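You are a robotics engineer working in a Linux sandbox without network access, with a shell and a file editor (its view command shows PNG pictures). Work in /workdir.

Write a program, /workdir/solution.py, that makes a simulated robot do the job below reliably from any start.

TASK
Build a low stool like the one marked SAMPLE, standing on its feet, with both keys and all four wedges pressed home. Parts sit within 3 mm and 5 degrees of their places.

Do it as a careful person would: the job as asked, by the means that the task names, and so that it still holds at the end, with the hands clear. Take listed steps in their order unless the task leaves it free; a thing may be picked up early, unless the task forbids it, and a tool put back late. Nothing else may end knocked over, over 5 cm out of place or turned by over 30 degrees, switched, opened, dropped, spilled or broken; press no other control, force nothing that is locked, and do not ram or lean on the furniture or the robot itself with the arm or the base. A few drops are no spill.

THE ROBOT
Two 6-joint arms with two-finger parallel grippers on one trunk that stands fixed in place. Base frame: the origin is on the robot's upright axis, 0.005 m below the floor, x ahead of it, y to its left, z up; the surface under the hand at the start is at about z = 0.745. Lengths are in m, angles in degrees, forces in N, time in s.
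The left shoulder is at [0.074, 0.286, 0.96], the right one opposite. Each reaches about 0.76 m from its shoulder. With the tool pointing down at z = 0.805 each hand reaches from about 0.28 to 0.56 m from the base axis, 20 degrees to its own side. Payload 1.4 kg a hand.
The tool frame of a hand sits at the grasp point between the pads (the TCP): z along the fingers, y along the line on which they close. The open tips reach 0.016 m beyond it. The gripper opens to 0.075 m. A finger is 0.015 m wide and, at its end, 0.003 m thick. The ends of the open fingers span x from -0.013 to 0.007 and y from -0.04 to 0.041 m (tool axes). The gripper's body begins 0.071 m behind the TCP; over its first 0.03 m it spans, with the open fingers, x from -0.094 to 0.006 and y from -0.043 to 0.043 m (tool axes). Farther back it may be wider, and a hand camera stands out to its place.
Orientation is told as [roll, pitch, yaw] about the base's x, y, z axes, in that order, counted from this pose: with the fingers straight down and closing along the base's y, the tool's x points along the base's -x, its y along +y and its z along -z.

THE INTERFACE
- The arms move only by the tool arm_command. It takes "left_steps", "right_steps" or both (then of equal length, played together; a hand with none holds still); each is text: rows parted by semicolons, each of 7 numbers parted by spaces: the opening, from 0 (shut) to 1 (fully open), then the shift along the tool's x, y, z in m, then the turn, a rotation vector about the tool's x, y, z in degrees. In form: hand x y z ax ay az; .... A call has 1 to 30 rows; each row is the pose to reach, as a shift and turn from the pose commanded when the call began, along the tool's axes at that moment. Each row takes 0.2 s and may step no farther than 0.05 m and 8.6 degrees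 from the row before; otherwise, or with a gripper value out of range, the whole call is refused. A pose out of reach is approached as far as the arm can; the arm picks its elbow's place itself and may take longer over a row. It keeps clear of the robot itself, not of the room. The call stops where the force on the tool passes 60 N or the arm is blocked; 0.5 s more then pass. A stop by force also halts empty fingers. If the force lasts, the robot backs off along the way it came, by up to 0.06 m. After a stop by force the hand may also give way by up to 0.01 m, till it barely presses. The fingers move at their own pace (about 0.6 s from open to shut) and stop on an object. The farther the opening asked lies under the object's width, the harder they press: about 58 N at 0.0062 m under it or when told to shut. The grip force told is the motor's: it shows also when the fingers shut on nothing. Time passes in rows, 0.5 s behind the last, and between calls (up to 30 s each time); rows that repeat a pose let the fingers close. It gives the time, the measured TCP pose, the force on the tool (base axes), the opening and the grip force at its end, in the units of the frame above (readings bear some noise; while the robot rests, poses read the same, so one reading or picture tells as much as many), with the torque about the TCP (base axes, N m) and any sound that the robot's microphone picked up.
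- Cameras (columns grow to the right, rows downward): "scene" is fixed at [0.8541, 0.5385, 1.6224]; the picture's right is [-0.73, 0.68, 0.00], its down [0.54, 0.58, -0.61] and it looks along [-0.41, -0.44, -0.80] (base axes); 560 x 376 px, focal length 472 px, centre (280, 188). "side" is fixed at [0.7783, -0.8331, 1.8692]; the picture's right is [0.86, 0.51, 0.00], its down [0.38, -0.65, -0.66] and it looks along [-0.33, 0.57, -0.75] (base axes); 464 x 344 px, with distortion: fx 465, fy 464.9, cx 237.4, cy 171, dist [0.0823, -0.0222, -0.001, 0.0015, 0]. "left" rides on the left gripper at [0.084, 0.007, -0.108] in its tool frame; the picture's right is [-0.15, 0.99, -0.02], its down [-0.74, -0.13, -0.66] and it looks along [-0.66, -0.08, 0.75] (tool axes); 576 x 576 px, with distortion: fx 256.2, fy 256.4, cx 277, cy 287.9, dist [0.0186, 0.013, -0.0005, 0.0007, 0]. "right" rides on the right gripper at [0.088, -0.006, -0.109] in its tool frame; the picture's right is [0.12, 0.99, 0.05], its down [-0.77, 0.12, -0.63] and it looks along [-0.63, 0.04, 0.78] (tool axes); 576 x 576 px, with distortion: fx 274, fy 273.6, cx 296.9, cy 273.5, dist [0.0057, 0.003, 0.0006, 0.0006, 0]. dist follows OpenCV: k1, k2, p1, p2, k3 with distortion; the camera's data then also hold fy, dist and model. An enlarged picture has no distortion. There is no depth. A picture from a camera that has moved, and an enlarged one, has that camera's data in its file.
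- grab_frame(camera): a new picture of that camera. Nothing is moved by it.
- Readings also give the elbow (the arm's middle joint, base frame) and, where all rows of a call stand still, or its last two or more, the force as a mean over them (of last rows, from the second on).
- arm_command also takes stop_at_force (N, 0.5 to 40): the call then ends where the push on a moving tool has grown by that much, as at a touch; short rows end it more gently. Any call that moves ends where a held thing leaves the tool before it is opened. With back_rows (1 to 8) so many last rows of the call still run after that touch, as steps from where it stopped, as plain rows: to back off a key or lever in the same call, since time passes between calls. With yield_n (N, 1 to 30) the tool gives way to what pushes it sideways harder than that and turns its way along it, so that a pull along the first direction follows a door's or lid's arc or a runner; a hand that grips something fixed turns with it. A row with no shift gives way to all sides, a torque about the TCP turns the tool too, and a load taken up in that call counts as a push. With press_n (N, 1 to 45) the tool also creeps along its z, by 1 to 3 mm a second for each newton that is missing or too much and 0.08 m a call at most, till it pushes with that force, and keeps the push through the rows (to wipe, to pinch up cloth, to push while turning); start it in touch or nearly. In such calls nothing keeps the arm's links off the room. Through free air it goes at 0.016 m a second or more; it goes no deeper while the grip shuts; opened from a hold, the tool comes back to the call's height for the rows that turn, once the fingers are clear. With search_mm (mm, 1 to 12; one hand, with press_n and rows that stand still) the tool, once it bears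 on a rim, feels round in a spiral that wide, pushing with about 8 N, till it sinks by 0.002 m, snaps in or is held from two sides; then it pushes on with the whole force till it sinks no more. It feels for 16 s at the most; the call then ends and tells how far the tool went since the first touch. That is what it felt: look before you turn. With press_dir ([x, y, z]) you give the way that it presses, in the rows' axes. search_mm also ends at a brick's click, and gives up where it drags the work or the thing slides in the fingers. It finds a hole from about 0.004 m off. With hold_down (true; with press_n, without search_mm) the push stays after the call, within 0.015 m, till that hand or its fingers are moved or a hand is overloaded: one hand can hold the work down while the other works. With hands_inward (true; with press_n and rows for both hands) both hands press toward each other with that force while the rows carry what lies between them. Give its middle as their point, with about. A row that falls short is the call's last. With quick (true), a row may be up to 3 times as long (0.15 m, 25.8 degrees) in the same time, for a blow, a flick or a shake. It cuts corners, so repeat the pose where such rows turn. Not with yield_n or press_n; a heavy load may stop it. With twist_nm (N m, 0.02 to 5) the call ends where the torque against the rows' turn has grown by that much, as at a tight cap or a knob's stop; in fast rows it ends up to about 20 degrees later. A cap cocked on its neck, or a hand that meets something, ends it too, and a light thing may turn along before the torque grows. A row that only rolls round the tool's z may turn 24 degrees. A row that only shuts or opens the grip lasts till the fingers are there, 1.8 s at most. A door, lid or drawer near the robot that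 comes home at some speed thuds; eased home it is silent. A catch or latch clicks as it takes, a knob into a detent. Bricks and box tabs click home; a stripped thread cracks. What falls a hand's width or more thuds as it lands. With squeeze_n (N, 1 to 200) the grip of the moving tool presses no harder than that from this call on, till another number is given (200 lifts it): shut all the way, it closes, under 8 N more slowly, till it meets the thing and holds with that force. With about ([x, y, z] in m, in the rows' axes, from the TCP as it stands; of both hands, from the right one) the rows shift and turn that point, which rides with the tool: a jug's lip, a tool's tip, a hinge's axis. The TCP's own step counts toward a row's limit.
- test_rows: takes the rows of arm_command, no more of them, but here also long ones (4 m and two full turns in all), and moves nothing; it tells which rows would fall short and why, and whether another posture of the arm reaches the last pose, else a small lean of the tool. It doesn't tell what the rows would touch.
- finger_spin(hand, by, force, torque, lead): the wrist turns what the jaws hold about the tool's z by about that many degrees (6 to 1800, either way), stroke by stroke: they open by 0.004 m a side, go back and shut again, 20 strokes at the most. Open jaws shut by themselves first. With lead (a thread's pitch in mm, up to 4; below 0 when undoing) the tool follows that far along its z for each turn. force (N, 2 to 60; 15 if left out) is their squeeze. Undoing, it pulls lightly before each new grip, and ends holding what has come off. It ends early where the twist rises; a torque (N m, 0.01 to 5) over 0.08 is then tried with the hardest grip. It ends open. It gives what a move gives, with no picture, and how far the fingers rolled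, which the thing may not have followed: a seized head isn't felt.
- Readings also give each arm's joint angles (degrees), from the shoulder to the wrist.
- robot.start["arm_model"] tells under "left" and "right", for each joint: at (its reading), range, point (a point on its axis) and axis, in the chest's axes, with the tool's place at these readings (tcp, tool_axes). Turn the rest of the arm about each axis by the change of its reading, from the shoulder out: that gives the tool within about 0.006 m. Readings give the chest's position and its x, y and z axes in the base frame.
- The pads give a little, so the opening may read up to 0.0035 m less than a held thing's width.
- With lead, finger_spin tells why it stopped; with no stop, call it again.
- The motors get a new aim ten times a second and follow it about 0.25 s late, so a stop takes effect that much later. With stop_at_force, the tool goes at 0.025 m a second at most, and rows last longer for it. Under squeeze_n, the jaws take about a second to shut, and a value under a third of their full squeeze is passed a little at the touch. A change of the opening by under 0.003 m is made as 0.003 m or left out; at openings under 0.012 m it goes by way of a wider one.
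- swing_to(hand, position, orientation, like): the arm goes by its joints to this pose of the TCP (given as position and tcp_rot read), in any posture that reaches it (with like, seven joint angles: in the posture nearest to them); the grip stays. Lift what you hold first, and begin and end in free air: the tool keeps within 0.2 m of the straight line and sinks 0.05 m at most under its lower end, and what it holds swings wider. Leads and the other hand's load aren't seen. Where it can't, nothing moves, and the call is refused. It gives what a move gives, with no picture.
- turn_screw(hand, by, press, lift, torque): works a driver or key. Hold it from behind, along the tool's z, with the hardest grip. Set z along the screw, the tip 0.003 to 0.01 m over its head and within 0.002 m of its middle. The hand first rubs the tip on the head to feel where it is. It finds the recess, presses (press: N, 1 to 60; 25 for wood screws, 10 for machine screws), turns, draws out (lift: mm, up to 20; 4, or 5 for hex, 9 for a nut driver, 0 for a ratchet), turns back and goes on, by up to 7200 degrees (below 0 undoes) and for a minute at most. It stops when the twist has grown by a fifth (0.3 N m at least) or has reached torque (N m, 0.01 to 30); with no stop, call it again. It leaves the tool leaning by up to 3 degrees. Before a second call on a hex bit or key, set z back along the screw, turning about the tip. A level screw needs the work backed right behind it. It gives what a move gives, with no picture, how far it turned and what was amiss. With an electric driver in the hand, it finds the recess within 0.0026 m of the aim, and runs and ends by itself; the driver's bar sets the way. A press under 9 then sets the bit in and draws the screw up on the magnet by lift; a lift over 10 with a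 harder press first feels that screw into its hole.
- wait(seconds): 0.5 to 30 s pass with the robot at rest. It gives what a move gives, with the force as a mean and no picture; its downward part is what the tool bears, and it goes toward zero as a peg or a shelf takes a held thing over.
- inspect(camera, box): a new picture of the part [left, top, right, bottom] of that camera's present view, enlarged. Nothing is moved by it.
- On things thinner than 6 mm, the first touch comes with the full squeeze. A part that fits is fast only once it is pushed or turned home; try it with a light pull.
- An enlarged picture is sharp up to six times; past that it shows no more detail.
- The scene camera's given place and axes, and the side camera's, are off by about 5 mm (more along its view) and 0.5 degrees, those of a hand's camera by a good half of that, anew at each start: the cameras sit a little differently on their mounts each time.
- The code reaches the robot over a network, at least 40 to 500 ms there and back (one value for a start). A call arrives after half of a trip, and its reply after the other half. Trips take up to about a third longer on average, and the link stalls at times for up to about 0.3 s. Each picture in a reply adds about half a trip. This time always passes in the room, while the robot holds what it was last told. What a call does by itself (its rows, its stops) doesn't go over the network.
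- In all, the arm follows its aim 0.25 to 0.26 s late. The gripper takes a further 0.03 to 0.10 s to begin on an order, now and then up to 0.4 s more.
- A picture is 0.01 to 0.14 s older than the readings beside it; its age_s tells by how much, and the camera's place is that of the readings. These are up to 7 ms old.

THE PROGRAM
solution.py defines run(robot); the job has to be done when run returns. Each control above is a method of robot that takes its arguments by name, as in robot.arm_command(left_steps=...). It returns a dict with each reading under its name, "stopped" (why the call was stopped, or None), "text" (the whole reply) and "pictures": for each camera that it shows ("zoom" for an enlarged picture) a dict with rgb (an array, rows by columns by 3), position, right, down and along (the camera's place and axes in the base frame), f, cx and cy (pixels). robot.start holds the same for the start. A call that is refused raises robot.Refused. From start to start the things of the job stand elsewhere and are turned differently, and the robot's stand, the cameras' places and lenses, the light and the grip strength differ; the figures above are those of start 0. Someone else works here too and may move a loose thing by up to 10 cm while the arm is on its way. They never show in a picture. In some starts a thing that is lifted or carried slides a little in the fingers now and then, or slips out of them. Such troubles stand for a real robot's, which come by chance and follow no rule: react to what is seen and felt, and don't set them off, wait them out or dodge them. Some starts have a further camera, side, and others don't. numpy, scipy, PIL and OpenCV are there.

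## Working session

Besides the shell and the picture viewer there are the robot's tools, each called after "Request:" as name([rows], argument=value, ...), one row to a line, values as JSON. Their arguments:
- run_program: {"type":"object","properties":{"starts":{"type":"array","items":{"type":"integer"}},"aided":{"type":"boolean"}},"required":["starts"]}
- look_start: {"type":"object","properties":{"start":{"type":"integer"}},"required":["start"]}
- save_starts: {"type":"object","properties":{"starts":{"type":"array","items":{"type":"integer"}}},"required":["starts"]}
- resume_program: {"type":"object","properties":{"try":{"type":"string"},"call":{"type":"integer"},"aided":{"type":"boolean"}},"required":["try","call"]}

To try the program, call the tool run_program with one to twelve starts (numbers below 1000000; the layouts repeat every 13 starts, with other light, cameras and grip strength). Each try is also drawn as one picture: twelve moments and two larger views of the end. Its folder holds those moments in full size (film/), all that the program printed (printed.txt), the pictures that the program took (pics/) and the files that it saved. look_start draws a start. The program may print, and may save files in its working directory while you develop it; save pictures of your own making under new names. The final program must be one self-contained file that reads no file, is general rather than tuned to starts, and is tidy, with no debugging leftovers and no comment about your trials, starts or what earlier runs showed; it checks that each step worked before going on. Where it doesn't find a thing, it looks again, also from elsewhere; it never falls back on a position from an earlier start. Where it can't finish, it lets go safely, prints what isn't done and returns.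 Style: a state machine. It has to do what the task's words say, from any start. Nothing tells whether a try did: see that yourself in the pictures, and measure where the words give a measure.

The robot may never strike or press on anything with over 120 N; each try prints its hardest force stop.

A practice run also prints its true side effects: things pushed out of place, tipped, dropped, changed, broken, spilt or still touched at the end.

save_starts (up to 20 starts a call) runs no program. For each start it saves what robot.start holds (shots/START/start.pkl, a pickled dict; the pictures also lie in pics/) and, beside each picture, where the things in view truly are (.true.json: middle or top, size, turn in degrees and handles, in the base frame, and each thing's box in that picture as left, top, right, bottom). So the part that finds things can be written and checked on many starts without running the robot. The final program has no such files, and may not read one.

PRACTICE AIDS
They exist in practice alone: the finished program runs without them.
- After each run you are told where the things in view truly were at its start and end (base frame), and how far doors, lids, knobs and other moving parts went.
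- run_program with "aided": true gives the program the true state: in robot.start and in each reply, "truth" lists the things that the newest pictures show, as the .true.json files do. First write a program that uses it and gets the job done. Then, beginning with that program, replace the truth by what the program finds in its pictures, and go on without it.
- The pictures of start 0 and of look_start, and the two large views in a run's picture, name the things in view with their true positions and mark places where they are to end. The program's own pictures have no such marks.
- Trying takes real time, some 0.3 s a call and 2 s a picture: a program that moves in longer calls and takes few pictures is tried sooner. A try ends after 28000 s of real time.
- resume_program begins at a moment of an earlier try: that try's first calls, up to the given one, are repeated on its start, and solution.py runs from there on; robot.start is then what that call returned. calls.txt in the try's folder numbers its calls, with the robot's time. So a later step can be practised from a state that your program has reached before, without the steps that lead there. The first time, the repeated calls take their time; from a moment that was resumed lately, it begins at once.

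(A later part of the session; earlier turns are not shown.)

```bash
cd /workdir && sed -n 470,920p src/j_job.py; grep -v ' ok ' frozen/d2.txt
```

```text
                hands.watch([arm], [end, foot])
                if self.offset(end, home())[2] < 0.006:
                    break
        else:
            raise Setback("the end doesn't go into its foot")
        slot.part, hands.towed[foot], arm.way_out = end, end, None
        if slot is self.slots[FIRST] or abs(end.T[1, 0]) < 0.5:
            self.leave_end(arm)
        return self.next_step

    def leave_end(self, arm):
        """Let an end down in its foot and let go of it; with a stretcher in it alone, both lean till its tip rests."""
        hands, end = self.hands, arm.load
        foot, leans = self.slot_of(end).host.part, len(self.scene.family(end)) > 1 and not self.threaded

        def on_edge(lean):
            return hands.mm(21, 0, 0) @ pose(R=rot(Y, leans * lean)) @ hands.mm(-21, 0, 0)

        hands.bring(arm, foot.world() @ on_edge(14) @ hands.mm(0, 0, 23), step=0.003)
        hands.towed.pop(foot, None)
        foot.T = foot.T @ on_edge(tilt_of(end.world()))
        self.scene.loosen(foot, leans, (0, 2.5 * leans, 0))
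        hands.unsettle(foot, 1.5)
        hands.release(arm, foot, hands.mm(0, 0, 24), (0.3, 0.3, 0.1), (0.2, 1.2, 0.3))
        hands.withdraw(arm)
        hands.watch([arm], [end])

    def weary_arms(self):
        """The arms that have held an end through several setbacks."""
        return [arm for arm in self.rig.arms.values() if arm.load and arm.fumbles > 4]

    def change_grip(self):
        """Let go of such an end, so that it is looked at and taken anew."""
        self.leave_end(self.weary_arms()[0])
        return self.next_step

    def take_end(self, slot, shift):
        """Take a standing end by its faces, so that it can be brought to its slot shifted by some millimetres."""
        end = slot.part
        for margin in MARGINS:
            plan = self.planner.hold(slot, end.world(), shift, self.rig.things([end]), margin)
            if plan:
                self.hands.take(end, plan)
                self.hands.towed[slot.host.part] = end
                return
        raise Setback("an end can't be held")

    def bring_near(self):
        """While both hands are free, lay the next part where the builder can take it alone."""
        planner, slot, layout = self.planner, self.next_slot(), self.layout()
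        part = self.supply(slot)[0]
        plan = None if planner.delivery(part, layout[part], slot, layout) else planner.aside(part, layout, [slot])
        if plan is None:
            return self.hold_first_end
        self.move(part, plan)
        return self.next_step

    def hold_first_end(self):
        """The holder takes the first end and draws it out, with its foot, to make room for the second."""
        hands, slot, holder = self.hands, self.slots[FIRST], self.planner.holder
        self.take_end(slot, -SPARE)
        self.levelled = False
        hands.bring(holder, lifted(slot.part.world(), 0.002), self.upright(slot, -SPARE, 2), step=0.008)
        hands.watch([holder], [slot.part], hands.middle(slot.part), 0.22)
        return self.next_step

    def thread(self, home, host, mouth, depth):
        """The builder slides its load along the stretcher's tenon till it is within some millimetres of home."""
        rig, hands, scale = self.rig, self.hands, self.scene.scale
        arm, holder = self.planner.builder, self.planner.holder
        for _ in range(3):
            hands.line_up(arm, lambda: home(61), [host], mouth, [holder])
            held, left = holder.tool.T, 56
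            for force in (0, 0, 3, 6, 9):
                push = force * home(0)[:3, 0]
                goal = home(max(left - 14, 36) if left > 46 else depth - 5)
                if force:
                    rig.glide_both({arm: (hands.tool_for(arm, goal), arm.yielding(-push, mouth)),
                                    holder: (held, holder.yielding(push, mouth))}, 0.002)
                    rig.relax(arm, holder)
                else:
                    hands.bring(arm, goal, step=0.003)
                hands.watch([arm, holder], [arm.load, host])
                left = self.offset(arm.load, home(0))[0] * 1000 / scale
                if DEBUG: print('   thread',force,self.offset(arm.load, home(0))*1000,np.degrees(rotvec(inv(home(0))@arm.load.world())),arm.force,holder.force)
                if left < depth:
                    return
                if left > 53.5:
                    break
        raise Setback("the stretcher doesn't go into an end")

    def fit_stretcher(self):
        hands, arm, holder = self.hands, self.planner.builder, self.planner.holder
        end, stretcher = holder.load, arm.load

        def home(out, height=0):
            return end.world() @ hands.mm(95 + out, 0, 32 + height)

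        mouth = (end.world() @ hands.mm(10, 0, 54))[:3, 3]
        hands.carry(arm, home(SPARE + 10, 10))
        hands.watch([holder], [end], mouth, 0.2)
        self.thread(home, end, mouth, 2)
        self.rig.relax(arm)
        sagging = hands.mm(0, 0, 54) @ pose(R=rot(Y, 2)) @ hands.mm(95, 0, -22)
        hands.release(arm, end, sagging, (1, 1.5, 2), (0.5, 1.3, 1.2))
        self.slots[STRETCHER].part, self.levelled = stretcher, False
        hands.withdraw(arm, 0.06)
        hands.unsettle(end, 1)
        hands.watch([arm, holder], [stretcher], hands.middle(stretcher), 0.3)
        return self.next_step

    def level_stretcher(self):
        """The holder leans the first end back till the stretcher's free tip is a little above its final height."""
        hands, slots, holder = self.hands, self.slots, self.planner.holder
        end, stretcher = slots[FIRST].part, slots[STRETCHER].part
        for _ in range(4):
            level, tip = self.upright(slots[STRETCHER], -SPARE, 3), hands.mm(141, 0, 22)
            point = (level @ tip)[:3, 3]
            self.rig.settle(holder, level @ inv(end.T @ stretcher.T), 0.002, point)
            self.scene.loosen(stretcher, 0.3, 0.3)
            hands.watch([holder], [stretcher], point, 0.25)
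            miss = (stretcher.world() @ tip)[:3, 3] - point
            if DEBUG: print('   tip miss',miss*1000)
            if -0.002 < miss[2] < 0.004 and np.linalg.norm(miss) < 0.006:
                self.levelled = True
                return self.next_step
        raise Setback("the stretcher can't be held level")

    def thread_second_end(self):
        """Slide the second end, with its foot, over the stretcher's tip."""
        hands, arm, stretcher = self.hands, self.planner.builder, self.slots[STRETCHER].part

        def home(out):
            T = stretcher.world()
            x, y, _ = (T @ hands.mm(95, 0, 0))[:3, 3]
            return flat_pose(x, y, 0, yaw_of(T)) @ hands.mm(out, 0, 0) @ pose((T @ hands.mm(141, 0, -31.5))[2, 3] * Z)

        if arm.load is None:
            self.take_end(self.slots[SECOND], -24)
        self.thread(home, stretcher, (stretcher.world() @ hands.mm(141, 0, 22))[:3, 3], 46)
        self.threaded, arm.way_out = True, None
        return self.close_frame

    def gaps(self):
        """How far each end stands off the stretcher's shoulder."""
        stretcher, mortise = self.slots[STRETCHER], self.hands.mm(0, 0, 54)
        return [np.sign(slot.place[0]) * (inv(self.home(slot, stretcher)) @ slot.part.world() @ mortise)[0, 3]
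                for slot in (self.slots[FIRST], self.slots[SECOND])]

    def frame_is_open(self):
        """Whether an end is still held, or stands so far off that it would be in its key's way."""
        unkeyed = [gap for gap, key in zip(self.gaps(), self.slots[KEYS]) if key.part is None]
        return bool(self.hands.towed) or (self.closings < 4 and max(unkeyed, default=0) > 0.0018)

    def close_frame(self):
        """Both hands push the ends home on the stretcher and let go."""
        hands, planner, slots, scale = self.hands, self.planner, self.slots, self.scene.scale
        ends, stretcher = {planner.holder: slots[FIRST], planner.builder: slots[SECOND]}, slots[STRETCHER].part
        for arm, slot in ends.items():
            if arm.load is None:
                self.take_end(slot, 0)
        self.squeeze(1.5, 2, 0.004)
        for force in (4, 8, 14)[min(self.closings, 2):]:
            self.squeeze(0, force, 0.001)
            self.squeeze(-1, 0, 0.001)
            hands.watch(ends, [arm.load for arm in ends])
            if DEBUG: print('   gaps',np.array(self.gaps())*1000)
            if sum(self.gaps()) < 0.003:
                break
        self.closings, hands.towed = self.closings + 1, {}
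        self.scene.loosen(planner.stool, (4, 4, 0), (0, 0, 2))
        for arm, slot in ends.items():
            hands.release(arm, planner.stool, slot.home(scale), (2, 0.4, 0.1), (0.2, 1.2, 0.8))
            self.scene.reset(slot.host.part, planner.stool, slot.host.home(scale), (2, 0.6, 0.01), (0.01, 0.01, 1))
        self.jolt()
        for arm in ends:
            hands.withdraw(arm)
        hands.watch(ends, [slot.part for slot in slots[FIRST:SECOND + 1]], hands.middle(stretcher), 0.35)
        if DEBUG: print('   gaps',np.array(self.gaps())*1000)
        return self.next_step

    def squeeze(self, height, force, step):
        """Push both ends against the stretcher's shoulders, their feet a little ahead."""
        hands, planner, goals = self.hands, self.planner, {}
        for arm, slot, side in ((planner.holder, self.slots[FIRST], 1), (planner.builder, self.slots[SECOND], -1)):
            mortise = self.upright(slot, 0, 54 + height)
            T = mortise @ pose(R=rot(Y, -side)) @ hands.mm(0, 0, -54)
            goals[arm] = hands.tool_for(arm, T), arm.yielding(side * force * mortise[:3, 0], mortise[:3, 3])
        self.rig.glide_both(goals, step)
        if DEBUG: print('   closed',[a.force for a in goals],[np.degrees(rotvec(inv(planner.site)@a.load.world())) for a in goals])

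    # -- keys, boards and wedges ---------------------------------------------

    def jolt(self):
        """Allow that the stool has slid and that its joints have worked; the stretcher rests in its mortises."""
        hands, stool = self.hands, self.planner.stool
        hands.unsettle(stool, 1.5)
        for slot in self.slots:
            if slot.kind == "stretcher":
                resting = slot.home(self.scene.scale) @ hands.mm(0, 0, -0.4)
                self.scene.reset(slot.part, stool, resting, (0.01, 0.01, 0.3), (0.5, 0.15, 0.01))
            elif slot.part and not (slot.kind == "key" and slot.driven):
                self.scene.loosen(slot.part, (0.4, 0.15, 0.1), (0.1, 0.3, 0.2))

    def start_pin(self):
        """Start a key or wedge in its hole: tilted, one edge of its tip dips in and is slid against the wall."""
        rig, hands, planner = self.rig, self.hands, self.planner
        slot, arm = self.next_slot(), self.carrier()
        (rim, tight), host = HOLES[slot.kind], slot.host.part

        def at(height, aside=0.0, tilt=0.0):
            gap = np.sign(slot.lean) * (self.gaps()[int(slot.lean > 0)] / 2 - 0.0006)
            tip = self.seat(slot) @ pose(gap * X) @ hands.mm(*height * Z + aside * tight)
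            return tip @ pose(R=rot(np.cross(Z, tight), tilt))

        def has_room(T, slack=0.0):
            tool = hands.tool_for(arm, T)
            return (arm.leeway(tool) > 1
                    and rig.room(arm, [inverse(arm.hand, tool)], arm.gripped + slack, rig.things())[0] > 0.001)

        def ease(tilt):
            return min(arm.leeway(hands.tool_for(arm, at(rim + 5, 0, tilt))), 20)

        def widest(side):
            usable = (tilt for tilt in side * np.array([11, 8, 5]) if ease(tilt) > min(ease(0) - 1, 8))
            return next((tilt for tilt in usable if has_room(at(rim - 5, 0, tilt))), 2 * side)

        mouth = at(rim)[:3, 3]
        if DEBUG: pin = arm.load
        hands.carry(arm, at(rim + 16) @ hands.mm(6 * np.sign(slot.lean), 0, 0), [host])
        for tilt in sorted(map(widest, (1, -1)), key=lambda tilt: -abs(tilt) - ease(tilt) / 3) * 3:
            side = np.sign(tilt)
            self.jolt()
            hands.line_up(arm, lambda: at(rim + 5, -2.5 * side, tilt), [host], mouth)
            if DEBUG: print('   lined up',tilt,'ease %.0f'%ease(tilt),self.offset(pin, at(rim))*1000,arm.force)
            wall = 2 * side * planner.site[:3, :3] @ tight
            steps = ((-2.5, -2.5, 0 * Z), (-2, 0.5, wall - Z), (-0.7, 0.5, wall - Z), (-6, 0.5, wall - 2 * Z))
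            hands.bring(arm, *[at(rim + height, aside * side, tilt) for height, aside, _ in steps], step=0.001,
                        forces=[force for _, _, force in steps])
            if DEBUG: print('   slid',self.offset(pin, at(rim))*1000,arm.force)
            hands.bring(arm, at(rim - 8), step=0.005, forces=[-4 * Z])
            if DEBUG: print('   straight',self.offset(pin, at(rim))*1000,arm.force)
            rig.relax(arm)
            if self.has_entered(arm):
                break
        else:
            raise Setback("the %s doesn't go into its hole" % slot.kind)
        levels = range(27, 5 if slot.kind == "key" else -1, -3)
        deepest = min(itertools.takewhile(lambda height: has_room(at(height - 1), 0.008), levels), default=27)
        rig.sink(arm, mouth, hands.tool_for(arm, at(deepest))[2, 3], 22 if slot.kind == "key" else 6)
        if deepest == 0:
            rig.press(arm, mouth)
        rig.relax(arm)
        self.leave_pin(arm)
        return self.next_step

    def is_in_hole(self, pin, slack=0.0):
        """Whether a part is a key or wedge with its tip in the next hole, or within some slack of that."""
        slot = self.next_slot()
        if slot is None or slot.kind != pin.kind or pin.kind not in PINS:
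            return False
        *aside, height = self.offset(pin, self.seat(slot) @ self.hands.mm(0, 0, HOLES[pin.kind][0]))
        if DEBUG: print('   seen',np.r_[aside,height]*1000)
        return height < slack - 0.0012 and math.hypot(*aside) < slack + 0.008 and tilt_of(pin.world()) < 30

    def has_entered(self, arm):
        """See whether a hand's load has entered the next hole; then it counts as built in and mustn't be pulled.

        A frame that has gone along with the hand hangs on the pin."""
        hands, slot, pin = self.hands, self.next_slot(), arm.load
        if self.is_in_hole(pin, 0.02):
            self.jolt()
            hands.unsettle(pin, 0.5)
            report = hands.compare(hands.pictures([arm], pin.world()[:3, 3] + 0.006 * Z), [slot.host.part, pin])
            if self.is_in_hole(pin) or is_amiss(report, slot.host.part) or "snap" in self.rig.heard:
                slot.part = pin
        return self.slot_of(pin) is not None

    def leave_pin(self, arm):
        hands, planner, pin = self.hands, self.planner, arm.load
        slot, T = self.slot_of(pin), inv(planner.site) @ pin.world()
        astray = (T - inv(planner.site) @ self.seat(slot))[:3, 3] * (1, 1, 0)
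        astray -= np.clip(astray, -0.006, 0.006)
        slot.driven = "snap" in self.rig.heard
        hands.release(arm, planner.stool, shifted(T, -astray), (1, 0.5, 1.5), (1.5, 2, 1), 0.01)
        hands.withdraw(arm, 0.03)
        hands.unsettle(planner.stool, 1000 * np.linalg.norm(astray))
        self.jolt()
        hands.examine(arm, pin)
        if DEBUG: print('   pin',self.offset(pin, self.seat(self.slot_of(pin)))*1000,np.degrees(rotvec(inv(self.seat(self.slot_of(pin)))@pin.world())))

    def height(self, slot):
        """How far a key or wedge stands above its place."""
        return self.offset(slot.part, self.seat(slot))[2]

    def head(self, slot):
        return apply(slot.part.world(), SHAPES[slot.kind].high * Z * self.scene.scale)

    def proud_pins(self):
        """The slots whose key or wedge isn't home yet."""
        return [slot for slot in self.slots if slot.kind in PINS and slot.part and not slot.driven]

    def poise(self, slot):
        """Put shut fingertips just over a key or wedge; return the arm, and its tool's pose for any such height."""
        rig, planner, pin = self.rig, self.planner, slot.part

        def above(height):
            return pose(self.head(slot) + height * Z, planner.site[:3, :3])

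        way = np.array([above(height) for height in (0.02, 0, -0.001 - self.height(slot))])
        plan = planner.approach(make_pokes(slot.kind), way, rig.things([pin]))
        if DEBUG: DEBUG.plan(pin, plan)
        self.hands.go(plan.arm, above(0.02) @ plan.grasp, 0.0)
        self.hands.watch([plan.arm], [pin])
        rig.glide(plan.arm, above(0.004) @ plan.grasp)
        rig.settle(plan.arm, above(0.004) @ plan.grasp, 0.0012)
        slot.pushes += 1
        return plan.arm, lambda height: above(height) @ plan.grasp

    def ease_off(self, arm, slot, over):
        """Raise the fingertips off a key or wedge and see how far it has gone."""
        pin = slot.part
        pin.T = pin.T @ pose(min(arm.tool.T[2, 3] + arm.force[2] / FLEX - over(0)[2, 3], 0) * Z)
        self.scene.loosen(pin, (0.5, 0.2, 2), (0.5, 1.5, 0.5))
        self.rig.relax(arm)
        self.rig.glide(arm, over(0.025))
        self.jolt()
        self.hands.examine(arm, pin)
        if DEBUG: print('   pin',self.offset(pin, self.seat(slot))*1000,np.degrees(rotvec(inv(self.seat(slot))@pin.world())))

    def drive_key(self):
        """A key has no firm stop: it is pressed nearly home, then on by short strokes with a look after each."""
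        rig, slot = self.rig, self.proud_pins()[0]

        def way():
            """Downward, righting the key and leaning it on its end, which keeps its tip out of the mortise."""
            aim = self.seat(slot) @ self.hands.mm(-6 * np.sign(slot.lean), 0, 64)
            return np.clip((aim[:3, 3] - self.head(slot)) * (30, 30, 0), -0.3, 0.3) - Z

        arm, over = self.poise(slot)
        travel = max(self.height(slot) - 0.005, 0.25 * self.height(slot))
        level, force = rig.sink(arm, self.head(slot), over(-travel)[2, 3], 40, way())
        self.ease_off(arm, slot, over)
        slot.limit = max(slot.limit, force) + 8
        # Once eased, a key may slide under much less force than before, so the strokes begin well short of it.
        level, force, idle = level + max(0.0004 * force, 0.001), 0.6 * force, 0
        for _ in range(35):
            height = self.height(slot)
            if height < 0.0004 or force > (48 if height < 0.002 else min(slot.limit, 48 if height < 0.012 else 40)):
                break
            level -= min(height * min(0.2 + 0.05 * idle, 0.8), 0.004)
            T, lead = arm.bearing(lifted(over(0), level - over(0)[2, 3]), force * way(), self.head(slot))
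            rig.glide(arm, over(0.004), T, T, T, T, step=0.005, leads=[share * lead for share in (0, 0, 0.5, 0.85, 1)])
            if DEBUG: print('      sink left %.1f force %s'%(1000*(arm.tool.T[2, 3]-level),arm.force))
            force = max(arm.force[2], 0)
            self.ease_off(arm, slot, over)
            idle = idle + 1 if self.height(slot) > height - 0.0004 else 0
        slot.driven = self.height(slot) < 0.0004 * min(slot.pushes, 6)
        self.hands.withdraw(arm, 0.02)
        return self.next_step if slot.driven or self.height(slot) < 0.002 else self.square_key

    def square_key(self):
        """Free a key that has stuck, by pinching it flat against its end."""
        rig, hands, slot = self.rig, self.hands, self.proud_pins()[0]
        end = self.slots[FIRST if slot.lean < 0 else SECOND].part

        def astride(height):
            return end.world() @ hands.mm(8 * np.sign(slot.lean), 0, 96 + height)

        plan = self.planner.approach(make_clamps(), np.array([astride(height) for height in (50, 25, 0)]), rig.things())
        if DEBUG: DEBUG.plan(end, plan)
        hands.go(plan.arm, astride(50) @ plan.grasp, plan.opening)
        hands.watch([plan.arm], [end])
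        rig.glide(plan.arm, astride(0) @ plan.grasp)
        rig.settle(plan.arm, astride(0) @ plan.grasp, 0.0015)
        rig.set_grip(plan.arm, 0, 5)
        rig.set_grip(plan.arm, plan.opening)
        hands.withdraw(plan.arm)
        self.jolt()
        self.scene.loosen(slot.part, (1, 0.2, 0.5), (0.5, 2, 1.5))
        hands.examine(plan.arm, slot.part, [end])
        if DEBUG: print('   pin',self.offset(slot.part, self.seat(slot))*1000,np.degrees(rotvec(inv(self.seat(slot))@slot.part.world())))
        return self.next_step

    def drive_wedge(self):
        """Press a wedge harder and harder till it snaps home."""
        rig, slot = self.rig, self.proud_pins()[0]
        arm, over = self.poise(slot)
        rig.sink(arm, self.head(slot), over(-self.height(slot))[2, 3], 6)
        snapped = rig.press(arm, self.head(slot))
        self.ease_off(arm, slot, over)
        slot.driven = snapped or (slot.pushes > 1 and self.height(slot) < 0.0006)
        self.hands.withdraw(arm, 0.02)
        return self.next_step

    def lay_board(self):
        hands, planner, scale = self.hands, self.planner, self.scene.scale
        slot, arm = self.next_slot(), self.carrier()
        board, ends = arm.load, [self.slots[index].part for index in (FIRST, SECOND)]

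        def home(height=0):
            a, b = ((end.world() @ hands.mm(0, slot.place[1], 110 + height))[:3, 3] for end in ends)
            return flat_pose(*(a + b) / 2, math.degrees(math.atan2(*(b - a)[1::-1])))

        def proud():
            return max((inv(home()) @ board.world() @ hands.mm(x, 0, 0))[2, 3] for x in (-95, 95))

        hands.carry(arm, home(38), ends)
        for _ in range(4):
            hands.line_up(arm, lambda: home(26), ends, [(home(20) @ hands.mm(x, 0, 0))[:3, 3] for x in (-95, 95)])
            hands.bring(arm, home(10), step=0.003)
            self.jolt()
            hands.unsettle(board, 1.5)
            hands.watch([arm], [board])
            if DEBUG: print('   board',self.offset(board, home())*1000,proud()*1000,arm.force)
            if proud() < 0.016 * scale:
                hands.bring(arm, home(-3), step=0.003)
                if DEBUG: print('   board',self.offset(board, home())*1000,proud()*1000,arm.force)
                if proud() < 0.003:
                    break
        else:
            raise Setback("the board doesn't go over its tenons")
        self.rig.relax(arm)
        hands.release(arm, planner.stool, slot.home(scale), (0.5, 0.5, 1.5), (0.5, 1, 0.3), 0.009)
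        slot.part = board
        hands.withdraw(arm)
        self.jolt()
        hands.watch([arm], [board], home()[:3, 3], 0.3)
        if DEBUG: print('   board',self.offset(board, home())*1000,proud()*1000,arm.force)
        return self.next_step

    def inspect_stool(self):
        """Look closely at both ends of the stool; a wedge that stands proud is pressed again."""
        hands = self.hands
        self.jolt()
        for key in self.slots[KEYS]:
            for views in hands.look_round(self.head(key), 0.18, 1):
                hands.compare(views, [slot.part for slot in self.slots[WEDGES]])
        for slot in self.slots[WEDGES]:
            slot.driven = self.height(slot) < 0.001 or slot.pushes > 2
        if DEBUG: DEBUG.final(self)
        if self.proud_pins():
            return self.next_step
        for arm in self.rig.arms.values():
            hands.rest(arm)
        return self.report


def run(robot):
    job = Job(robot)
    job.run(job.survey)
drop 24 7 end rest 1 at [ 413. -172.] yaw -160 FAIL takes 1 {'clear_litter: no free way for the right arm': 1, 'park: no free way for the right arm': 15} 31s
drop 25 7 key rest 1 at [ 541. -116.] yaw -86 FAIL takes 0 {'drag_part: no key can be brought to its place': 14} 73s
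drop 31 6 end rest 1 at [340. -23.] yaw 152 FAIL takes 1 {'clear_litter: no free way for the right arm': 1, 'park: no free way for the right arm': 15, 'letting go: no free way for the right arm': 2} 28s
drop 33 5 end rest 1 at [ 847. -324.] yaw -168 FAIL takes 11 {'drag_part: no end can be brought to its place': 9} 46s
drop 38 14 wedge rest 1 at [523. -99.] yaw 61 FAIL takes 0 {'drag_part: no wedge can be brought to its place': 13} 88s
```

```bash
cd /workdir && pkill -9 -f ksim.py; cat src/i_skill.py
```

```text
# ----------------------------------------------------------------------------
# Handling parts
# ----------------------------------------------------------------------------

HOVER = 0.045


def is_amiss(report, node):
    """Whether a fit's report says that a thing doesn't show where it should."""
    share, weight = report.get(node, (1, 0))
    return (share * weight + 3) / (weight + 3) < 0.5


class Hands:
    """Taking, carrying and releasing parts, with a look before and after each."""

    def __init__(self, rig):
        self.rig, self.scene = rig, rig.scene
        self.towed = {}

    def mm(self, x, y, z):
        """A shift in the stool's millimetres."""
        return pose(np.array([x, y, z]) * self.scene.scale / 1000)

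    def middle(self, node):
        return apply(node.world(), node.shape.middle * self.scene.scale)

    def lowest(self, node, T=None):
        """The height of a thing's lowest point, as it is or at a pose."""
        return heights(self.scene.solid(node, (node.world() if T is None else T)[None]))[0]

    # -- looking -------------------------------------------------------------

    def unsettle(self, node, millimetres):
        """Allow that a thing has slid in the fingers, or on what it stands on."""
        holder = next((arm for arm in self.rig.arms.values() if arm.load is node), None)
        if holder:
            self.scene.loosen(node, *millimetres * np.array([(1, 0.05, 1), (0.1, 1.4, 0.1)]), holder.tool.T)
        else:
            self.scene.loosen(node, *millimetres * np.array([(1, 1, 0), (0, 0, 0.5)]), WORLD)

    def follow(self):
        """A foot goes where the end that stands in it goes."""
        for foot, end in self.towed.items():
            T = end.world()
            self.scene.reset(foot, self.rig.bench, flat_pose(*T[:2, 3], 0, yaw_of(T)), (1, 1, 0), (0, 0, 1))

    def shove(self, node, millimetres):
        """Allow that a thing, with all that it is built into, has been shifted well."""
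        root = next(link for link in node.chain() if link.parent.parent is None)
        self.unsettle(root, millimetres)
        if root is not node:
            self.scene.loosen(node, 1.5, 1.5)

    def pictures(self, arms, point=None, span=0.15):
        """Views from some hands, and close ones round a point from all cameras that see it; anew if a hand stirs."""
        rig = self.rig
        close = [name for name, camera in rig.cameras.items() if point is not None
                 and distance(camera.world(), pose(point)) > 1.1 * span and rig.sees(name, point, span)]
        for _ in range(3):
            views = [rig.picture(arm.hand) for arm in arms]
            tools = [arm.tool.T for arm in arms]
            views += [rig.picture(name, point, span) for name in close[::-1]][::-1]
            if all(is_near(arm.tool.T, T, 0.0002, 0.04) for arm, T in zip(arms, tools)):
                break
            if DEBUG: print('   stirred')
        return views

    def compare(self, views, subjects=(), shift=6):
        """Fit the scene to some views, in which the subjects may have shifted by some millimetres."""
        self.follow()
        report = self.rig.fit(views, subjects, lambda node: self.shove(node, shift))
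        if DEBUG: DEBUG.looked(self, views, report, subjects)
        return report

    def watch(self, arms, subjects=(), point=None, span=0.15, shift=6):
        """Look with some hands, and closely round a point; the subjects must show about where expected."""
        report = self.compare(self.pictures(arms, point, span), subjects, shift)
        for node in subjects:
            if is_amiss(report, node):
                raise Setback("the %s isn't where it should be" % node.kind, node)
        return report

    def look_round(self, point, span, count=3):
        """Go to places from which the free hands see a point, the best one last, and yield the views at each."""
        for arm, T in self.rig.vantages(point, span, count)[::-1]:
            with contextlib.suppress(NoWay):
                self.go(arm, T, FULL_OPENING)
                yield self.pictures([arm], point, span)

    def examine(self, arm, part, subjects=()):
        """Look at a part with one hand; at a small one also closely."""
        small = part.shape.radius < 0.05
        return self.watch([arm], [part, *subjects], self.middle(part) if small else None, 0.1)

    # -- moving --------------------------------------------------------------

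    def rest(self, arm, turn=45, wary=()):
        """Put an empty hand up and aside, well clear of the other arm, looking toward the middle of the bench."""
        usual, wary = tool_pose((0.29, 0.34 * arm.side, 1.02), -turn * arm.side, 15), [*wary, *self.rig.partner(arm)]
        for swing in (0, 20, 40, 60):
            T = pose(arm.shoulder, rot(Z, swing * arm.side)) @ pose(-arm.shoulder) @ usual
            bodies = arm.bodies([inverse(arm.hand, T)], FULL_OPENING)
            if all(clearances(body, wary, 0.07)[0] > 0.06 for body, _ in bodies):
                break
        if not is_near(arm.tool.T, T, 0.04, 10):
            self.rig.travel(arm, T)

    def go(self, arm, T, opening=None):
        """Take a tool through free air to a pose; the other hand first makes room, if it is empty.

        The fingers go to an opening on the way, or beforehand where it is tight."""
        for other in self.rig.free_arms():
            if other is not arm and arm.leeway(T) > -1:
                self.rest(other, wary=arm.solids(inverse(arm.hand, T), arm.width))
        if opening is not None:
            arm.grip = opening / FULL_OPENING
            if self.rig.room(arm, [inverse(arm.hand, T)], arm.width, self.rig.things())[0] < 0.003:
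                self.rig.set_grip(arm, opening)
        self.rig.travel(arm, T)

    @staticmethod
    def tool_for(arm, T):
        """The tool's pose that gives its load a pose."""
        return T @ inv(arm.load.T)

    def bring(self, arm, *poses, step=0.012, forces=()):
        """Take a load straight through some poses, its origin exerting a force at each."""
        leads = [arm.yielding(force, T[:3, 3]) for force, T in zip(forces, poses)]
        self.rig.glide(arm, *[self.tool_for(arm, T) for T in poses], step=step, leads=leads)

    def carry(self, arm, T, subjects=()):
        """Take a load through free air to a pose, and see how it sits in the fingers there."""
        self.go(arm, self.tool_for(arm, T))
        self.unsettle(arm.load, 0.4)
        self.examine(arm, arm.load, subjects)

    def line_up(self, arm, goal, subjects, mouths, helpers=()):
        """Bring a load before the mouths of its joints, as closely as looking again allows; the goal is a function."""
        mouths = np.atleast_2d(mouths)
        self.bring(arm, goal())
        self.unsettle(arm.load, 0.3)
        self.watch([arm, *helpers], [arm.load, *subjects], mouths.mean(0), 0.12 + np.ptp(mouths, axis=0).max())
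        self.rig.settle(arm, self.tool_for(arm, goal()), 0.0014, mouths)
        arm.way_out = arm.tool.T

    # -- taking and releasing ------------------------------------------------

    def take(self, part, plan):
        """Come down on a part and shut the fingers on it."""
        rig, arm = self.rig, plan.arm

        def target(height):
            return lifted(part.world() @ plan.flip @ plan.grasp, height)

        if DEBUG: DEBUG.plan(part, plan)
        self.go(arm, target(HOVER), plan.opening)
        if part.parent is rig.bench:
            self.unsettle(part, 5)
        if part not in self.watch([arm], [part]):
            raise Setback("the %s is out of sight" % part.kind, part)
        rig.glide(arm, target(0.014))
        self.watch([arm], [part])
        arm.trim(0.5)
        rig.glide(arm, target(0), step=0.006)
        rig.settle(arm, target(0), 0.002, tries=3)
        rig.set_grip(arm, 0, 5)
        if abs(arm.width + 0.0007 - plan.width) > 0.0025:
            rig.set_grip(arm, plan.opening)
            raise Setback("the fingers didn't shut squarely on the %s" % part.kind, part)
        self.attach(part, plan)

    def attach(self, part, plan):
        """The pads square and centre the part that they hold."""
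        arm = plan.arm
        T = inv(arm.tool.T) @ part.world() @ plan.flip
        axis = np.abs(T[1, :3]).argmax()
        R = turned(np.cross(T[:3, axis] * np.sign(T[1, axis]), Y)) @ T[:3, :3]
        pinched = apply(inv(T), PAD)
        pinched[axis] = apply(plan.grasp, PAD)[axis]
        self.scene.reset(part, arm.tool, pose(PAD - R @ pinched, R), (1.2, 0.5, 1.2), (0.4, 2, 0.4), arm.tool.T)
        arm.load, arm.gripped, arm.source, arm.fumbles = part, plan.width, part.world(), 0
        arm.locate(arm.q)

    def fetch(self, part, plan):
        """Take a part and lift it clear; higher, if it swings down in the fingers."""
        arm = plan.arm
        self.take(part, plan)
        base = self.lowest(part)
        for _ in range(3):
            arm.way_out = lifted(arm.tool.T, HOVER)
            self.rig.glide(arm, arm.way_out)
            arm.trim(0.7)
            self.examine(arm, part)
            if self.lowest(part) > base + HOVER / 4:
                break

    def back_out(self, arm):
        """After a setback, take a load out of the joint that it was going into, and see how it sits in the fingers."""
        arm.fumbles += 1
        if arm.way_out is not None:
            way_out, arm.way_out = arm.way_out, None
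            self.rig.glide(arm, way_out, step=0.005)
        part = arm.load
        if is_amiss(self.compare(self.pictures([arm], self.middle(part), 3 * part.shape.radius), [part], 15), part):
            arm.fumbles += 1

    def release(self, arm, parent, T, millimetres, degrees, slack=0.014):
        """Open the fingers; the part is then expected at a pose against a new parent."""
        part = arm.load
        self.rig.set_grip(arm, arm.gripped + slack)
        arm.load = arm.way_out = None
        self.scene.reset(part, parent, T, millimetres, degrees)
        arm.locate(arm.q)

    def let_slip(self, arm):
        """Open the fingers; the part is expected where it was taken from, if that is below, or else on what is."""
        T = arm.load.world()
        below = np.linalg.norm((T - arm.source)[:2, 3]) < 0.015
        T = arm.source if below else lifted(T, self.rig.ground(self.middle(arm.load)) - self.lowest(arm.load))
        self.release(arm, self.rig.bench, inv(self.rig.bench.T) @ T, *ASKEW)

    def shed(self, arm, T):
        """Lower a load by feel toward a pose, however it hangs in the fingers, and let go."""
        tool = self.tool_for(arm, T)
        self.go(arm, lifted(tool, 0.07))
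        self.rig.sink(arm, tool[:3, 3], tool[2, 3], TOUCH)
        self.rig.relax(arm)
        self.let_slip(arm)
        self.withdraw(arm)

    def withdraw(self, arm, height=HOVER):
        """Raise an empty hand in the plane of its pads, on a slant where that gives it more room, within its reach."""
        rig, T = self.rig, arm.tool.T
        obstacles, level = rig.things() + rig.partner(arm), unit(np.cross(T[:3, 1], Z))
        for rise in height * np.array([1, 0.6, 0.3]):
            options = []
            for slant in (0, -0.4, 0.4, -0.9, 0.9):
                goal = shifted(T, rise * (np.cross(level, T[:3, 1]) + slant * level))
                path = straight(arm, T, goal, rise / 6)
                if path is not None:
                    gaps = rig.room(arm, path, arm.width, obstacles)
                    options.append((gaps.min() + gaps.mean() - 0.002 * abs(slant), goal))
            if options:
                rig.glide(arm, max(options, key=lambda option: option[0])[1])
                break
        arm.trim(0.7)

    def slip_out(self, arm):
        """Draw the lower finger from under a part along the bench, steepening it so that the part slides off."""
        T = arm.tool.T
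        up = T[:3, 1] * np.sign(T[2, 1])
        tip, ahead, slope = apply(T, 0.016 * Z) - arm.width / 2 * up, unit(up * (1, 1, 0)), np.degrees(np.arccos(up[2]))
        goals = (pose(tip - 0.03 * ahead, rot(np.cross(Z, ahead), share * (48 - slope))) @ pose(-tip) @ T
                 for share in (1, 0.7, 0.4, 0))
        self.rig.glide(arm, next((goal for goal in goals if arm.leeway(goal) > 0), T), step=0.008, leads=[arm.lead])

    def move(self, part, plan):
        """Fetch a part and set it on the bench at the end of a plan's way; firmly, if it is to drop over an edge."""
        rig, arm, T = self.rig, plan.arm, plan.way[-1]
        self.fetch(part, plan)
        level = lifted(T, -self.lowest(part, T))
        rest = settled(part.kind, self.scene.scale, level)
        drop = angle_between(rest, level)
        force, rides_finger = 4 * (drop > 5), drop > 30
        self.carry(arm, lifted(rig.bench.T @ level, 0.04))
        self.bring(arm, lifted(rig.bench.T @ level, 0.006))
        rig.settle(arm, self.tool_for(arm, lifted(rig.bench.T @ level, 0.006)), 0.002, tries=3)
        self.bring(arm, lifted(rig.bench.T @ level, -0.002), step=0.004, forces=[-force * Z])
        self.release(arm, rig.bench, rest, 0.01, 0.01, 0.034 if rides_finger else 0.014)
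        if rides_finger:
            self.slip_out(arm)
        self.unsettle(part, 3 + force)
        self.withdraw(arm)
        self.watch([arm], [part])

    def drag(self, part, plan):
        """Bear on a part with the shut fingertips and draw it along a plan's way, over which they come in."""
        rig, arm = self.rig, plan.arm
        tool, pull = plan.way[0] @ plan.grasp, (plan.way[-1] - plan.way[0])[:3, 3]
        crown = apply(plan.grasp, 0.016 * Z)

        def target(height, share=0):
            return shifted(tool, apply(part.world() - plan.way[0], crown) + height * Z + share * pull)

        if DEBUG: DEBUG.plan(part, plan)
        self.go(arm, target(HOVER, 1), 0.0)
        self.watch([arm], [part])
        rig.glide(arm, target(0.012, 1), target(0.012))
        self.examine(arm, part)
        rig.settle(arm, target(0.005), 0.0015)
        leads = [arm.yielding(force, apply(part.world(), crown)) for force in (-5 * Z, 2 * unit(pull) - 5 * Z)]
        rig.glide(arm, target(0), target(0, 1), step=0.004, leads=leads)
        if DEBUG: print('!!  dragged',pull*1000,arm.force,(arm.tool.T-target(0,1))[:3,3]*1000)
        rig.relax(arm)
        rig.glide(arm, target(HOVER, 1))
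        self.scene.reset(part, rig.bench, inv(rig.bench.T) @ shifted(part.world(), pull), *ASKEW)
```

```bash
cd /workdir && cat src/f_rig.py; cat k1.py
```

```text
# ----------------------------------------------------------------------------
# The robot as a whole: looking, and moving without touching what it shouldn't
# ----------------------------------------------------------------------------


TOUCH = 10.0  # an upward force beyond what the joints' friction makes up
MOST_LEAD = 15.0  # degrees by which a command may lead a joint before the wrist gives out


class Setback(Exception):
    """A step didn't go as planned, perhaps because a thing has moved; the job takes stock and tries again."""

    def __init__(self, text, thing=None):
        super().__init__(text)
        self.thing = thing


class NoWay(Setback):
    """An arm can't get to a pose without touching something, and hasn't moved."""


def straight(arm, A, B, step):
    """Joint angles along the straight way from one tool pose to another, or None if it leaves the reach."""
    count = int(max(distance(A, B), angle_between(A, B) * 0.004) / step) + 1
    poses = np.array([blend(A, B, t) for t in np.arange(1, count + 1) / count])
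    return inverse(arm.hand, poses) if arm.leeway(poses).min() > -3 else None


def between(start, goal, step=0.015):
    """Evenly spaced joint angles from start to goal."""
    span = np.abs(goal - start) @ np.radians([0.55, 0.5, 0.4, 0.3, 0.25, 0.15])
    return np.linspace(start, goal, int(span / step) + 2)[1:]


def displaced(arm, q, shift):
    """Joint angles that shift the tool, leaning it outward if its reach calls for that."""
    frames = joint_frames(arm.hand, q)
    axis = np.cross(unit((frames[-1, :3, 3] - frames[0, :3, 3]) * (1, 1, 0)), Z)
    for tilt in (0, 15, 30, 45):
        moved = pose(frames[-1, :3, 3] + shift, rot(axis, tilt) @ frames[-1, :3, :3])
        if arm.leeway(moved) > 2:
            return inverse(arm.hand, moved)
    return q


class Rig:
    def __init__(self, robot):
        self.robot = robot
        self.scene = Scene(0.96, 0.03)
        self.bench = self.scene.add(Node("bench", None, pose((0, 0, 0.74))), (0.001, 0.001, 10), 0.001)
        self.arms = {hand: Arm(robot, self.scene, hand) for hand in HANDS}
        self.cameras = {hand: arm.camera for hand, arm in self.arms.items()}
        for name, data in robot.start["pictures"].items():
            if name not in HANDS:
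                self.cameras[name] = self.scene.add(Node(name, None, camera_pose(data)), (5, 5, 8), 0.5)
        self.fixed_cameras = [name for name in self.cameras if name not in HANDS]
        self.trunk = Solid(trunk_shape(), 1.0, np.eye(4))
        self.random = np.random.default_rng(1)
        self.heard = ""

    def free_arms(self):
        return [arm for arm in self.arms.values() if arm.load is None]

    # -- looking -------------------------------------------------------------

    def picture(self, name, point=None, span=0.1):
        """A view from a camera; with a point, enlarged to show a span around it."""
        if point is None:
            data = self.robot.grab_frame(camera=name)["pictures"][name]
        else:
            lens = self.robot.start["pictures"][name]
            size = np.array(lens["rgb"].shape[1::-1])
            x, y, depth = apply(inv(self.cameras[name].world()), point)
            depth = max(depth, 0.03)
            half = size / 2 * np.clip(span * lens["f"] / depth / size.min(), 1 / 6, 0.95)
            pixel = lens["cx"] + lens["f"] * x / depth, lens["cy"] + lens["f"] * y / depth
            middle = np.clip(pixel, half, size - half)
            corners = [int(v) for v in (*(middle - half), *(middle + half))]
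            data = self.robot.inspect(camera=name, box=corners)["pictures"]["zoom"]
        if name in self.arms:
            self.arms[name].sense_picture(data)
        return View(data, self.cameras[name])

    def sees(self, name, point, span):
        """Whether a camera has a view of what lies round a point, with no arm in the way."""
        view = View(self.robot.start["pictures"][name], self.cameras[name])
        around = point + span / 5 * np.vstack([np.eye(3), -np.eye(3)])
        local = apply(inv(view.camera.world()), around)
        pixels = view.project(local)
        unhidden = self.scene.cast(view, pixels)[0] > local[:, 2] - span / 2
        return np.sum(view.inside(pixels, 5) & (local[:, 2] > 0.03) & unhidden) >= 2

    def vantages(self, point, span, count):
        """Free hands with poses above all things, from which they see round a point in directions far apart."""
        things, around = self.things(), point + span / 5 * np.vstack([np.eye(3), -np.eye(3)[:2], np.zeros(3)])
        options, chosen = [], []

        def share_seen(eye, solids):
            depths = [shape.cast(apply(inv(T), eye) / size, (around - eye) @ T[:3, :3] / size)[0]
                      for shape, size, T in solids]
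            return np.mean(np.min(depths, axis=0) > 0.95)

        def merit(option):
            return option[0] + min([np.linalg.norm(option[3] - other[3]) for other in chosen] + [0.8])

        for arm in self.free_arms():
            draws = self.random.uniform((-0.3, -0.3, -180, -20), (0.3, 0.3, 180, 70), (1500, 4))
            tools = np.array([tool_pose((*point[:2] + (x, y), self.floor() + 0.22), *turn) for x, y, *turn in draws])
            for T in tools[arm.leeway(tools) > 8]:
                camera, q = T @ arm.camera.T, inverse(arm.hand, T)
                sight = point - camera[:3, 3]
                if unit(sight) @ camera[:3, 2] > 0.8 and self.room(arm, [q], FULL_OPENING, things)[0] > 0.015:
                    own = [body._replace(T=body.T[0]) for body, _ in arm.hand_bodies(T[None], FULL_OPENING)]
                    worth = share_seen(camera[:3, 3], things + own) - np.linalg.norm(sight)
                    options.append((worth, arm, T, unit(sight)))
        while options and len(chosen) < count:
            chosen.append(max(options, key=merit))
        return [(arm, T) for _, arm, T, _ in chosen]

    def fit(self, views, suspects=(), loosen=None):
        """Fit the scene to some views; a suspect is taken to have moved only if that clearly suits them better."""
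        scene = self.scene
        before, prior = scene.snapshot(), scene.cov.copy()
        held = {arm.load: arm.load.T for arm in self.arms.values() if arm.load in suspects}

        def shoved(node):
            scene.restore(before)
            scene.cov = prior.copy()
            loosen(node)

        def slid_down(node):
            scene.reset(node, node.parent, held[node], (1, 0.4, 1), (0.3, 1.2, 0.3), node.parent.T)
            scene.loosen(node, (0, 0, 4), 0, WORLD)
            return scene.seek(views, node)

        def swivelled(node):
            loosen(node)
            return scene.seek(views, node)

        report = scene.fit(views)
        for node, suppose in [*itertools.product(suspects, [shoved]), *itertools.product(held, [slid_down, swivelled])]:
            share, weight = report.get(node, (1, 0))
            if share < 0.93:
                after, cov = scene.snapshot(), scene.cov.copy()
                step = suppose(node)
                wider = scene.cov.copy()
                other = scene.fit(views, step)
                if DEBUG: DEBUG.moved(self,node,report,other,after,suppose.__name__)
                if other.get(node, (0, 0))[0] > share + 0.04 + 1.5 / weight:
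                    report, prior = other, wider
                else:
                    scene.restore(after)
                    scene.cov = cov
        for arm in self.arms.values():
            arm.locate(arm.q)
        return report

    # -- room ----------------------------------------------------------------

    def floor(self):
        return self.bench.T[2, 3]

    def ground(self, point):
        """The height of the first surface below a point."""
        hits = [shape.cast(apply(inv(T), point) / size, -T[None, 2, :3] / size) for shape, size, T in self.things()]
        return max(point[2] - min(drop[0] for drop, _ in hits), self.floor())

    def things(self, without=()):
        """The solids of all things that no hand carries, but for some."""
        away = set(without) | {arm.tool for arm in self.arms.values()}
        return [self.scene.solid(node) for node in self.scene.nodes
                if node.shape is not None and node.stuff != "robot" and away.isdisjoint(node.chain())]

    def carried(self, arm):
        """The solids that ride with a hand, in its tool's axes."""
        return [self.scene.solid(node, inv(arm.tool.T) @ node.world()) for node in self.scene.nodes
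                if node.tracked and arm.tool in node.chain()]

    def partner(self, arm):
        """The solids of the other arm and of what it carries."""
        other = self.arms["left" if arm.hand == "right" else "right"]
        loads = [Solid(shape, size, other.tool.T @ T) for shape, size, T in self.carried(other)]
        return other.solids(other.joints(), other.width) + loads

    def busy(self):
        """The solids of an arm that holds something while the other is free."""
        return self.partner(*self.free_arms()) if len(self.free_arms()) == 1 else []

    def room(self, arm, path, opening, obstacles, carried=(), limit=0.02):
        """The gap between an arm and the obstacles, the bench and the trunk at each of some joint angles."""
        result = np.full(len(path), limit)
        for body, extra in arm.bodies(path, opening, carried):
            others = obstacles if body.shape is arm.links[0].shape else obstacles + [self.trunk]
            gaps = np.minimum(clearances(body, others, limit + extra), heights(body) - self.floor())
            result = np.minimum(result, gaps - extra)
        return result

    def route(self, arm, goal):
        """Joint angles that lead an arm freely to a goal, or None."""
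        hand, start = arm.hand, arm.joints()
        obstacles, carried = self.things() + self.partner(arm), self.carried(arm)
        opening = arm.gripped if arm.load else max(arm.width, arm.grip * FULL_OPENING)
        ends = [forward(hand, q) for q in (start, goal)]
        at_ends = self.room(arm, [start, goal], opening, obstacles, carried, 0.03)
        if at_ends[1] < -0.003:
            return None

        def needed(T, margin):
            """Near its ends, a route needs no more room than there is at them."""
            return min(margin, *(gap - 0.002 + 0.15 * distance(T, end) for gap, end in zip(at_ends, ends))) - 1e-6

        def is_free(a, b, margin):
            path = between(a, b)
            for part in (path[2::5], path):
                need = [needed(forward(hand, q), margin) for q in part]
                if len(part) and np.any(self.room(arm, part, opening, obstacles, carried, margin) < need):
                    return False
            return True

        for margin in (0.025, 0.012):
            for level in min(T[2, 3] for T in ends) + np.array([0, 0.04, 0.08, 0.12, 0.17, 0.22, 0.28]):
                stops = [displaced(arm, q, (level - T[2, 3]) * Z)
                         for q, T in zip((start, goal), ends) if level > T[2, 3]]
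                legs = sorted(itertools.pairwise([start, *stops, goal]), key=lambda leg: -np.abs(leg[1] - leg[0]).sum())
                if all(is_free(a, b, margin) for a, b in legs):
                    return stops + [goal]
            shifts = self.random.normal((0, 0, 0.07), (0.06, 0.06, 0.05), (24, 3))
            exits = [[far for far in (displaced(arm, q, shift) for shift in shifts) if is_free(q, far, margin)] or [q]
                     for q in (start, goal)]
            for attempt in range(50):
                first, last = (self.random.choice(options) for options in exits)
                detour = self.random.normal((0, -20, 5, 0, 0, 0), (15, 15, 20, 20, 10, 30))
                middle = (first + last) / 2 + (attempt > 20) * detour
                if leeway(middle) > 8 and is_free(first, middle, margin) and is_free(middle, last, margin):
                    return [first, middle, last, goal]
        return None

    # -- moving --------------------------------------------------------------

    def sense(self, reply):
        self.heard += str(reply.get("heard", ""))
        for arm in self.arms.values():
            arm.sense(reply)

    def play(self, plans, hold=0):
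        """Send each arm's rows, then hold the last ones; a stop on the way is a setback."""
        count = max(map(len, plans.values())) + hold
        for first in range(0, count, 30):
            span = range(first, min(first + 30, count))
            parts = {arm: [rows[min(i, len(rows) - 1)] for i in span] for arm, rows in plans.items()}
            reply = self.robot.arm_command(**{arm.hand + "_steps": arm.text(rows) for arm, rows in parts.items()})
            self.sense(reply)
            for arm, rows in parts.items():
                arm.aim, arm.lean = (arm.q, 0 * arm.lean) if reply["stopped"] else rows[-1]
            if reply["stopped"]:
                raise Setback(reply["stopped"])

    def travel(self, arm, T):
        """Take a tool through free air to a pose."""
        goal, arm.way_out = inverse(arm.hand, T), None
        stops = self.route(arm, goal) if arm.leeway(T) > -1 else None
        if stops is None:
            raise NoWay("no free way for the %s arm" % arm.hand)
        self.play({arm: arm.rows([q for stop in stops for q in (stop, stop)])}, 2)
        arm.trim(0.8)

    def line(self, arm, poses, step, leads=()):
        """Rows that take a tool straight through some poses."""
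        legs = [straight(arm, A, B, step) for A, B in zip([arm.tool.T, *poses], poses)]
        if any(leg is None for leg in legs):
            raise Setback("a pose is beyond the %s arm's reach" % arm.hand)
        leads = itertools.pairwise([arm.lead, *(leads or np.zeros((len(legs), 6)))])
        leads = [np.linspace(*pair, len(leg) + 1)[1:] for pair, leg in zip(leads, legs)]
        return arm.rows(np.vstack(legs), np.vstack(leads))

    def glide(self, arm, *poses, step=0.012, leads=()):
        self.play({arm: self.line(arm, poses, step, leads)}, 2)

    def glide_both(self, goals, step):
        """Move both tools straight to their poses, each with a lead, arriving together."""
        plans = {arm: self.line(arm, [T], step, [lead]) for arm, (T, lead) in goals.items()}
        count = max(map(len, plans.values()))
        self.play({arm: [rows[i * len(rows) // count] for i in range(count)] for arm, rows in plans.items()}, 2)

    def settle(self, arm, T, tolerance, points=None, tries=4):
        """In free air, repeat a move till the tool, or what it brings to some points, is within a tolerance."""
        points = np.atleast_2d(T[:3, 3] if points is None else points)
        for attempt in range(tries):
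            if arm.force[2] > TOUCH:
                raise Setback("the %s hand bears on something" % arm.hand)
            arm.trim(1 / (attempt + 1.6))
            miss = np.linalg.norm(apply(arm.tool.T @ inv(T), points) - points, axis=1).max()
            if miss < tolerance and angle_between(arm.tool.T, T) < 0.8:
                return
            self.glide(arm, T)

    def sink(self, arm, point, level, limit, way=-Z):
        """Bear down in steps, to a height of the tool or up to a force; return the height asked for and the force."""
        start, idle = arm.tool.T, arm.force[2]
        asked, force, rise = start[2, 3], 0.0, 0.0
        for _ in range(40):
            left = arm.tool.T[2, 3] + force / FLEX - level
            if force > limit or left < 0.0005:
                break
            asked -= np.clip(0.3 * left, 0.001, 0.004)
            T, lead = arm.bearing(lifted(start, asked - start[2, 3]), (force + 0.7 * max(rise, 0)) * way, point)
            self.glide(arm, T, step=0.002, leads=[lead])
            rise = max(arm.force[2] - idle, 0.0) - force
            force += rise
            if DEBUG: print('      sink left %.1f force %s'%(1000*(arm.tool.T[2, 3]+force/FLEX-level),arm.force),'side',(arm.tool.T-start)[:2,3]*1000)
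        return asked, force

    def press(self, arm, point, forces=(15, 25, 33, 40, 46, 52)):
        """Push straight down with one force after the other till something has snapped home; tell whether it has."""
        start = arm.tool.T
        for force in forces:
            lead = arm.yielding(-force * Z, point)
            if "snap" in self.heard or arm.force[2] > max(forces) or np.abs(lead).max() > MOST_LEAD:
                break
            self.glide(arm, lifted(start, arm.tool.T[2, 3] - start[2, 3]), step=0.002, leads=[lead])
            if DEBUG: print('      press %d force %s'%(force,arm.force),'moved',(arm.tool.T-start)[:3,3]*1000,'lead',lead)
        return "snap" in self.heard

    def relax(self, *arms):
        """Take the load off some tools without moving them."""
        for rebound in (0.35, 0.0):
            aims = {arm: np.linspace(arm.aim, arm.q + rebound * (arm.q - arm.aim), 5)[1:] for arm in arms}
            self.play({arm: [(aim, 0 * arm.lean) for aim in aims[arm]] for arm in arms}, 2)
        for arm in arms:
            arm.lead = np.zeros(6)

    def set_grip(self, arm, opening, hold=3):
        arm.grip = min(1.0, opening / FULL_OPENING)
        self.play({arm: [(arm.aim, arm.lean)]}, hold)
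import ksim,sys,numpy as np
import faulthandler,os; faulthandler.dump_traceback_later(int(os.environ.get("T",300)),exit=True)
a=sys.argv[1:]
make0=ksim.make
def make(*x,**k):
    g,job=make0(*x,**k); R=g['Rig']; route0=R.route
    def route(self,arm,goal):
        r=route0(self,arm,goal)
        if r is None:
            opening=arm.gripped if arm.load else max(arm.width,arm.grip*g['FULL_OPENING'])
            for nm,obs in (('things',self.things()),('partner',self.partner(arm)),('none',[])):
                print('     NOROUTE',nm,self.room(arm,[arm.joints(),goal],opening,obs,self.carried(arm),0.03)*1000,end='')
            print('\n       from',arm.tool.T[:3,3]*1000,arm.joints(),'to',g['forward'](arm.hand,goal)[:3,3]*1000,goal,opening)
        return r
    R.route=route
    return g,job
ksim.make=make
if a[0]=='s': ksim.shove(int(a[1]),True)
elif len(a)==1: ksim.plain(int(a[0]),True)
else: ksim.drops(int(a[0]),int(a[1]))
```

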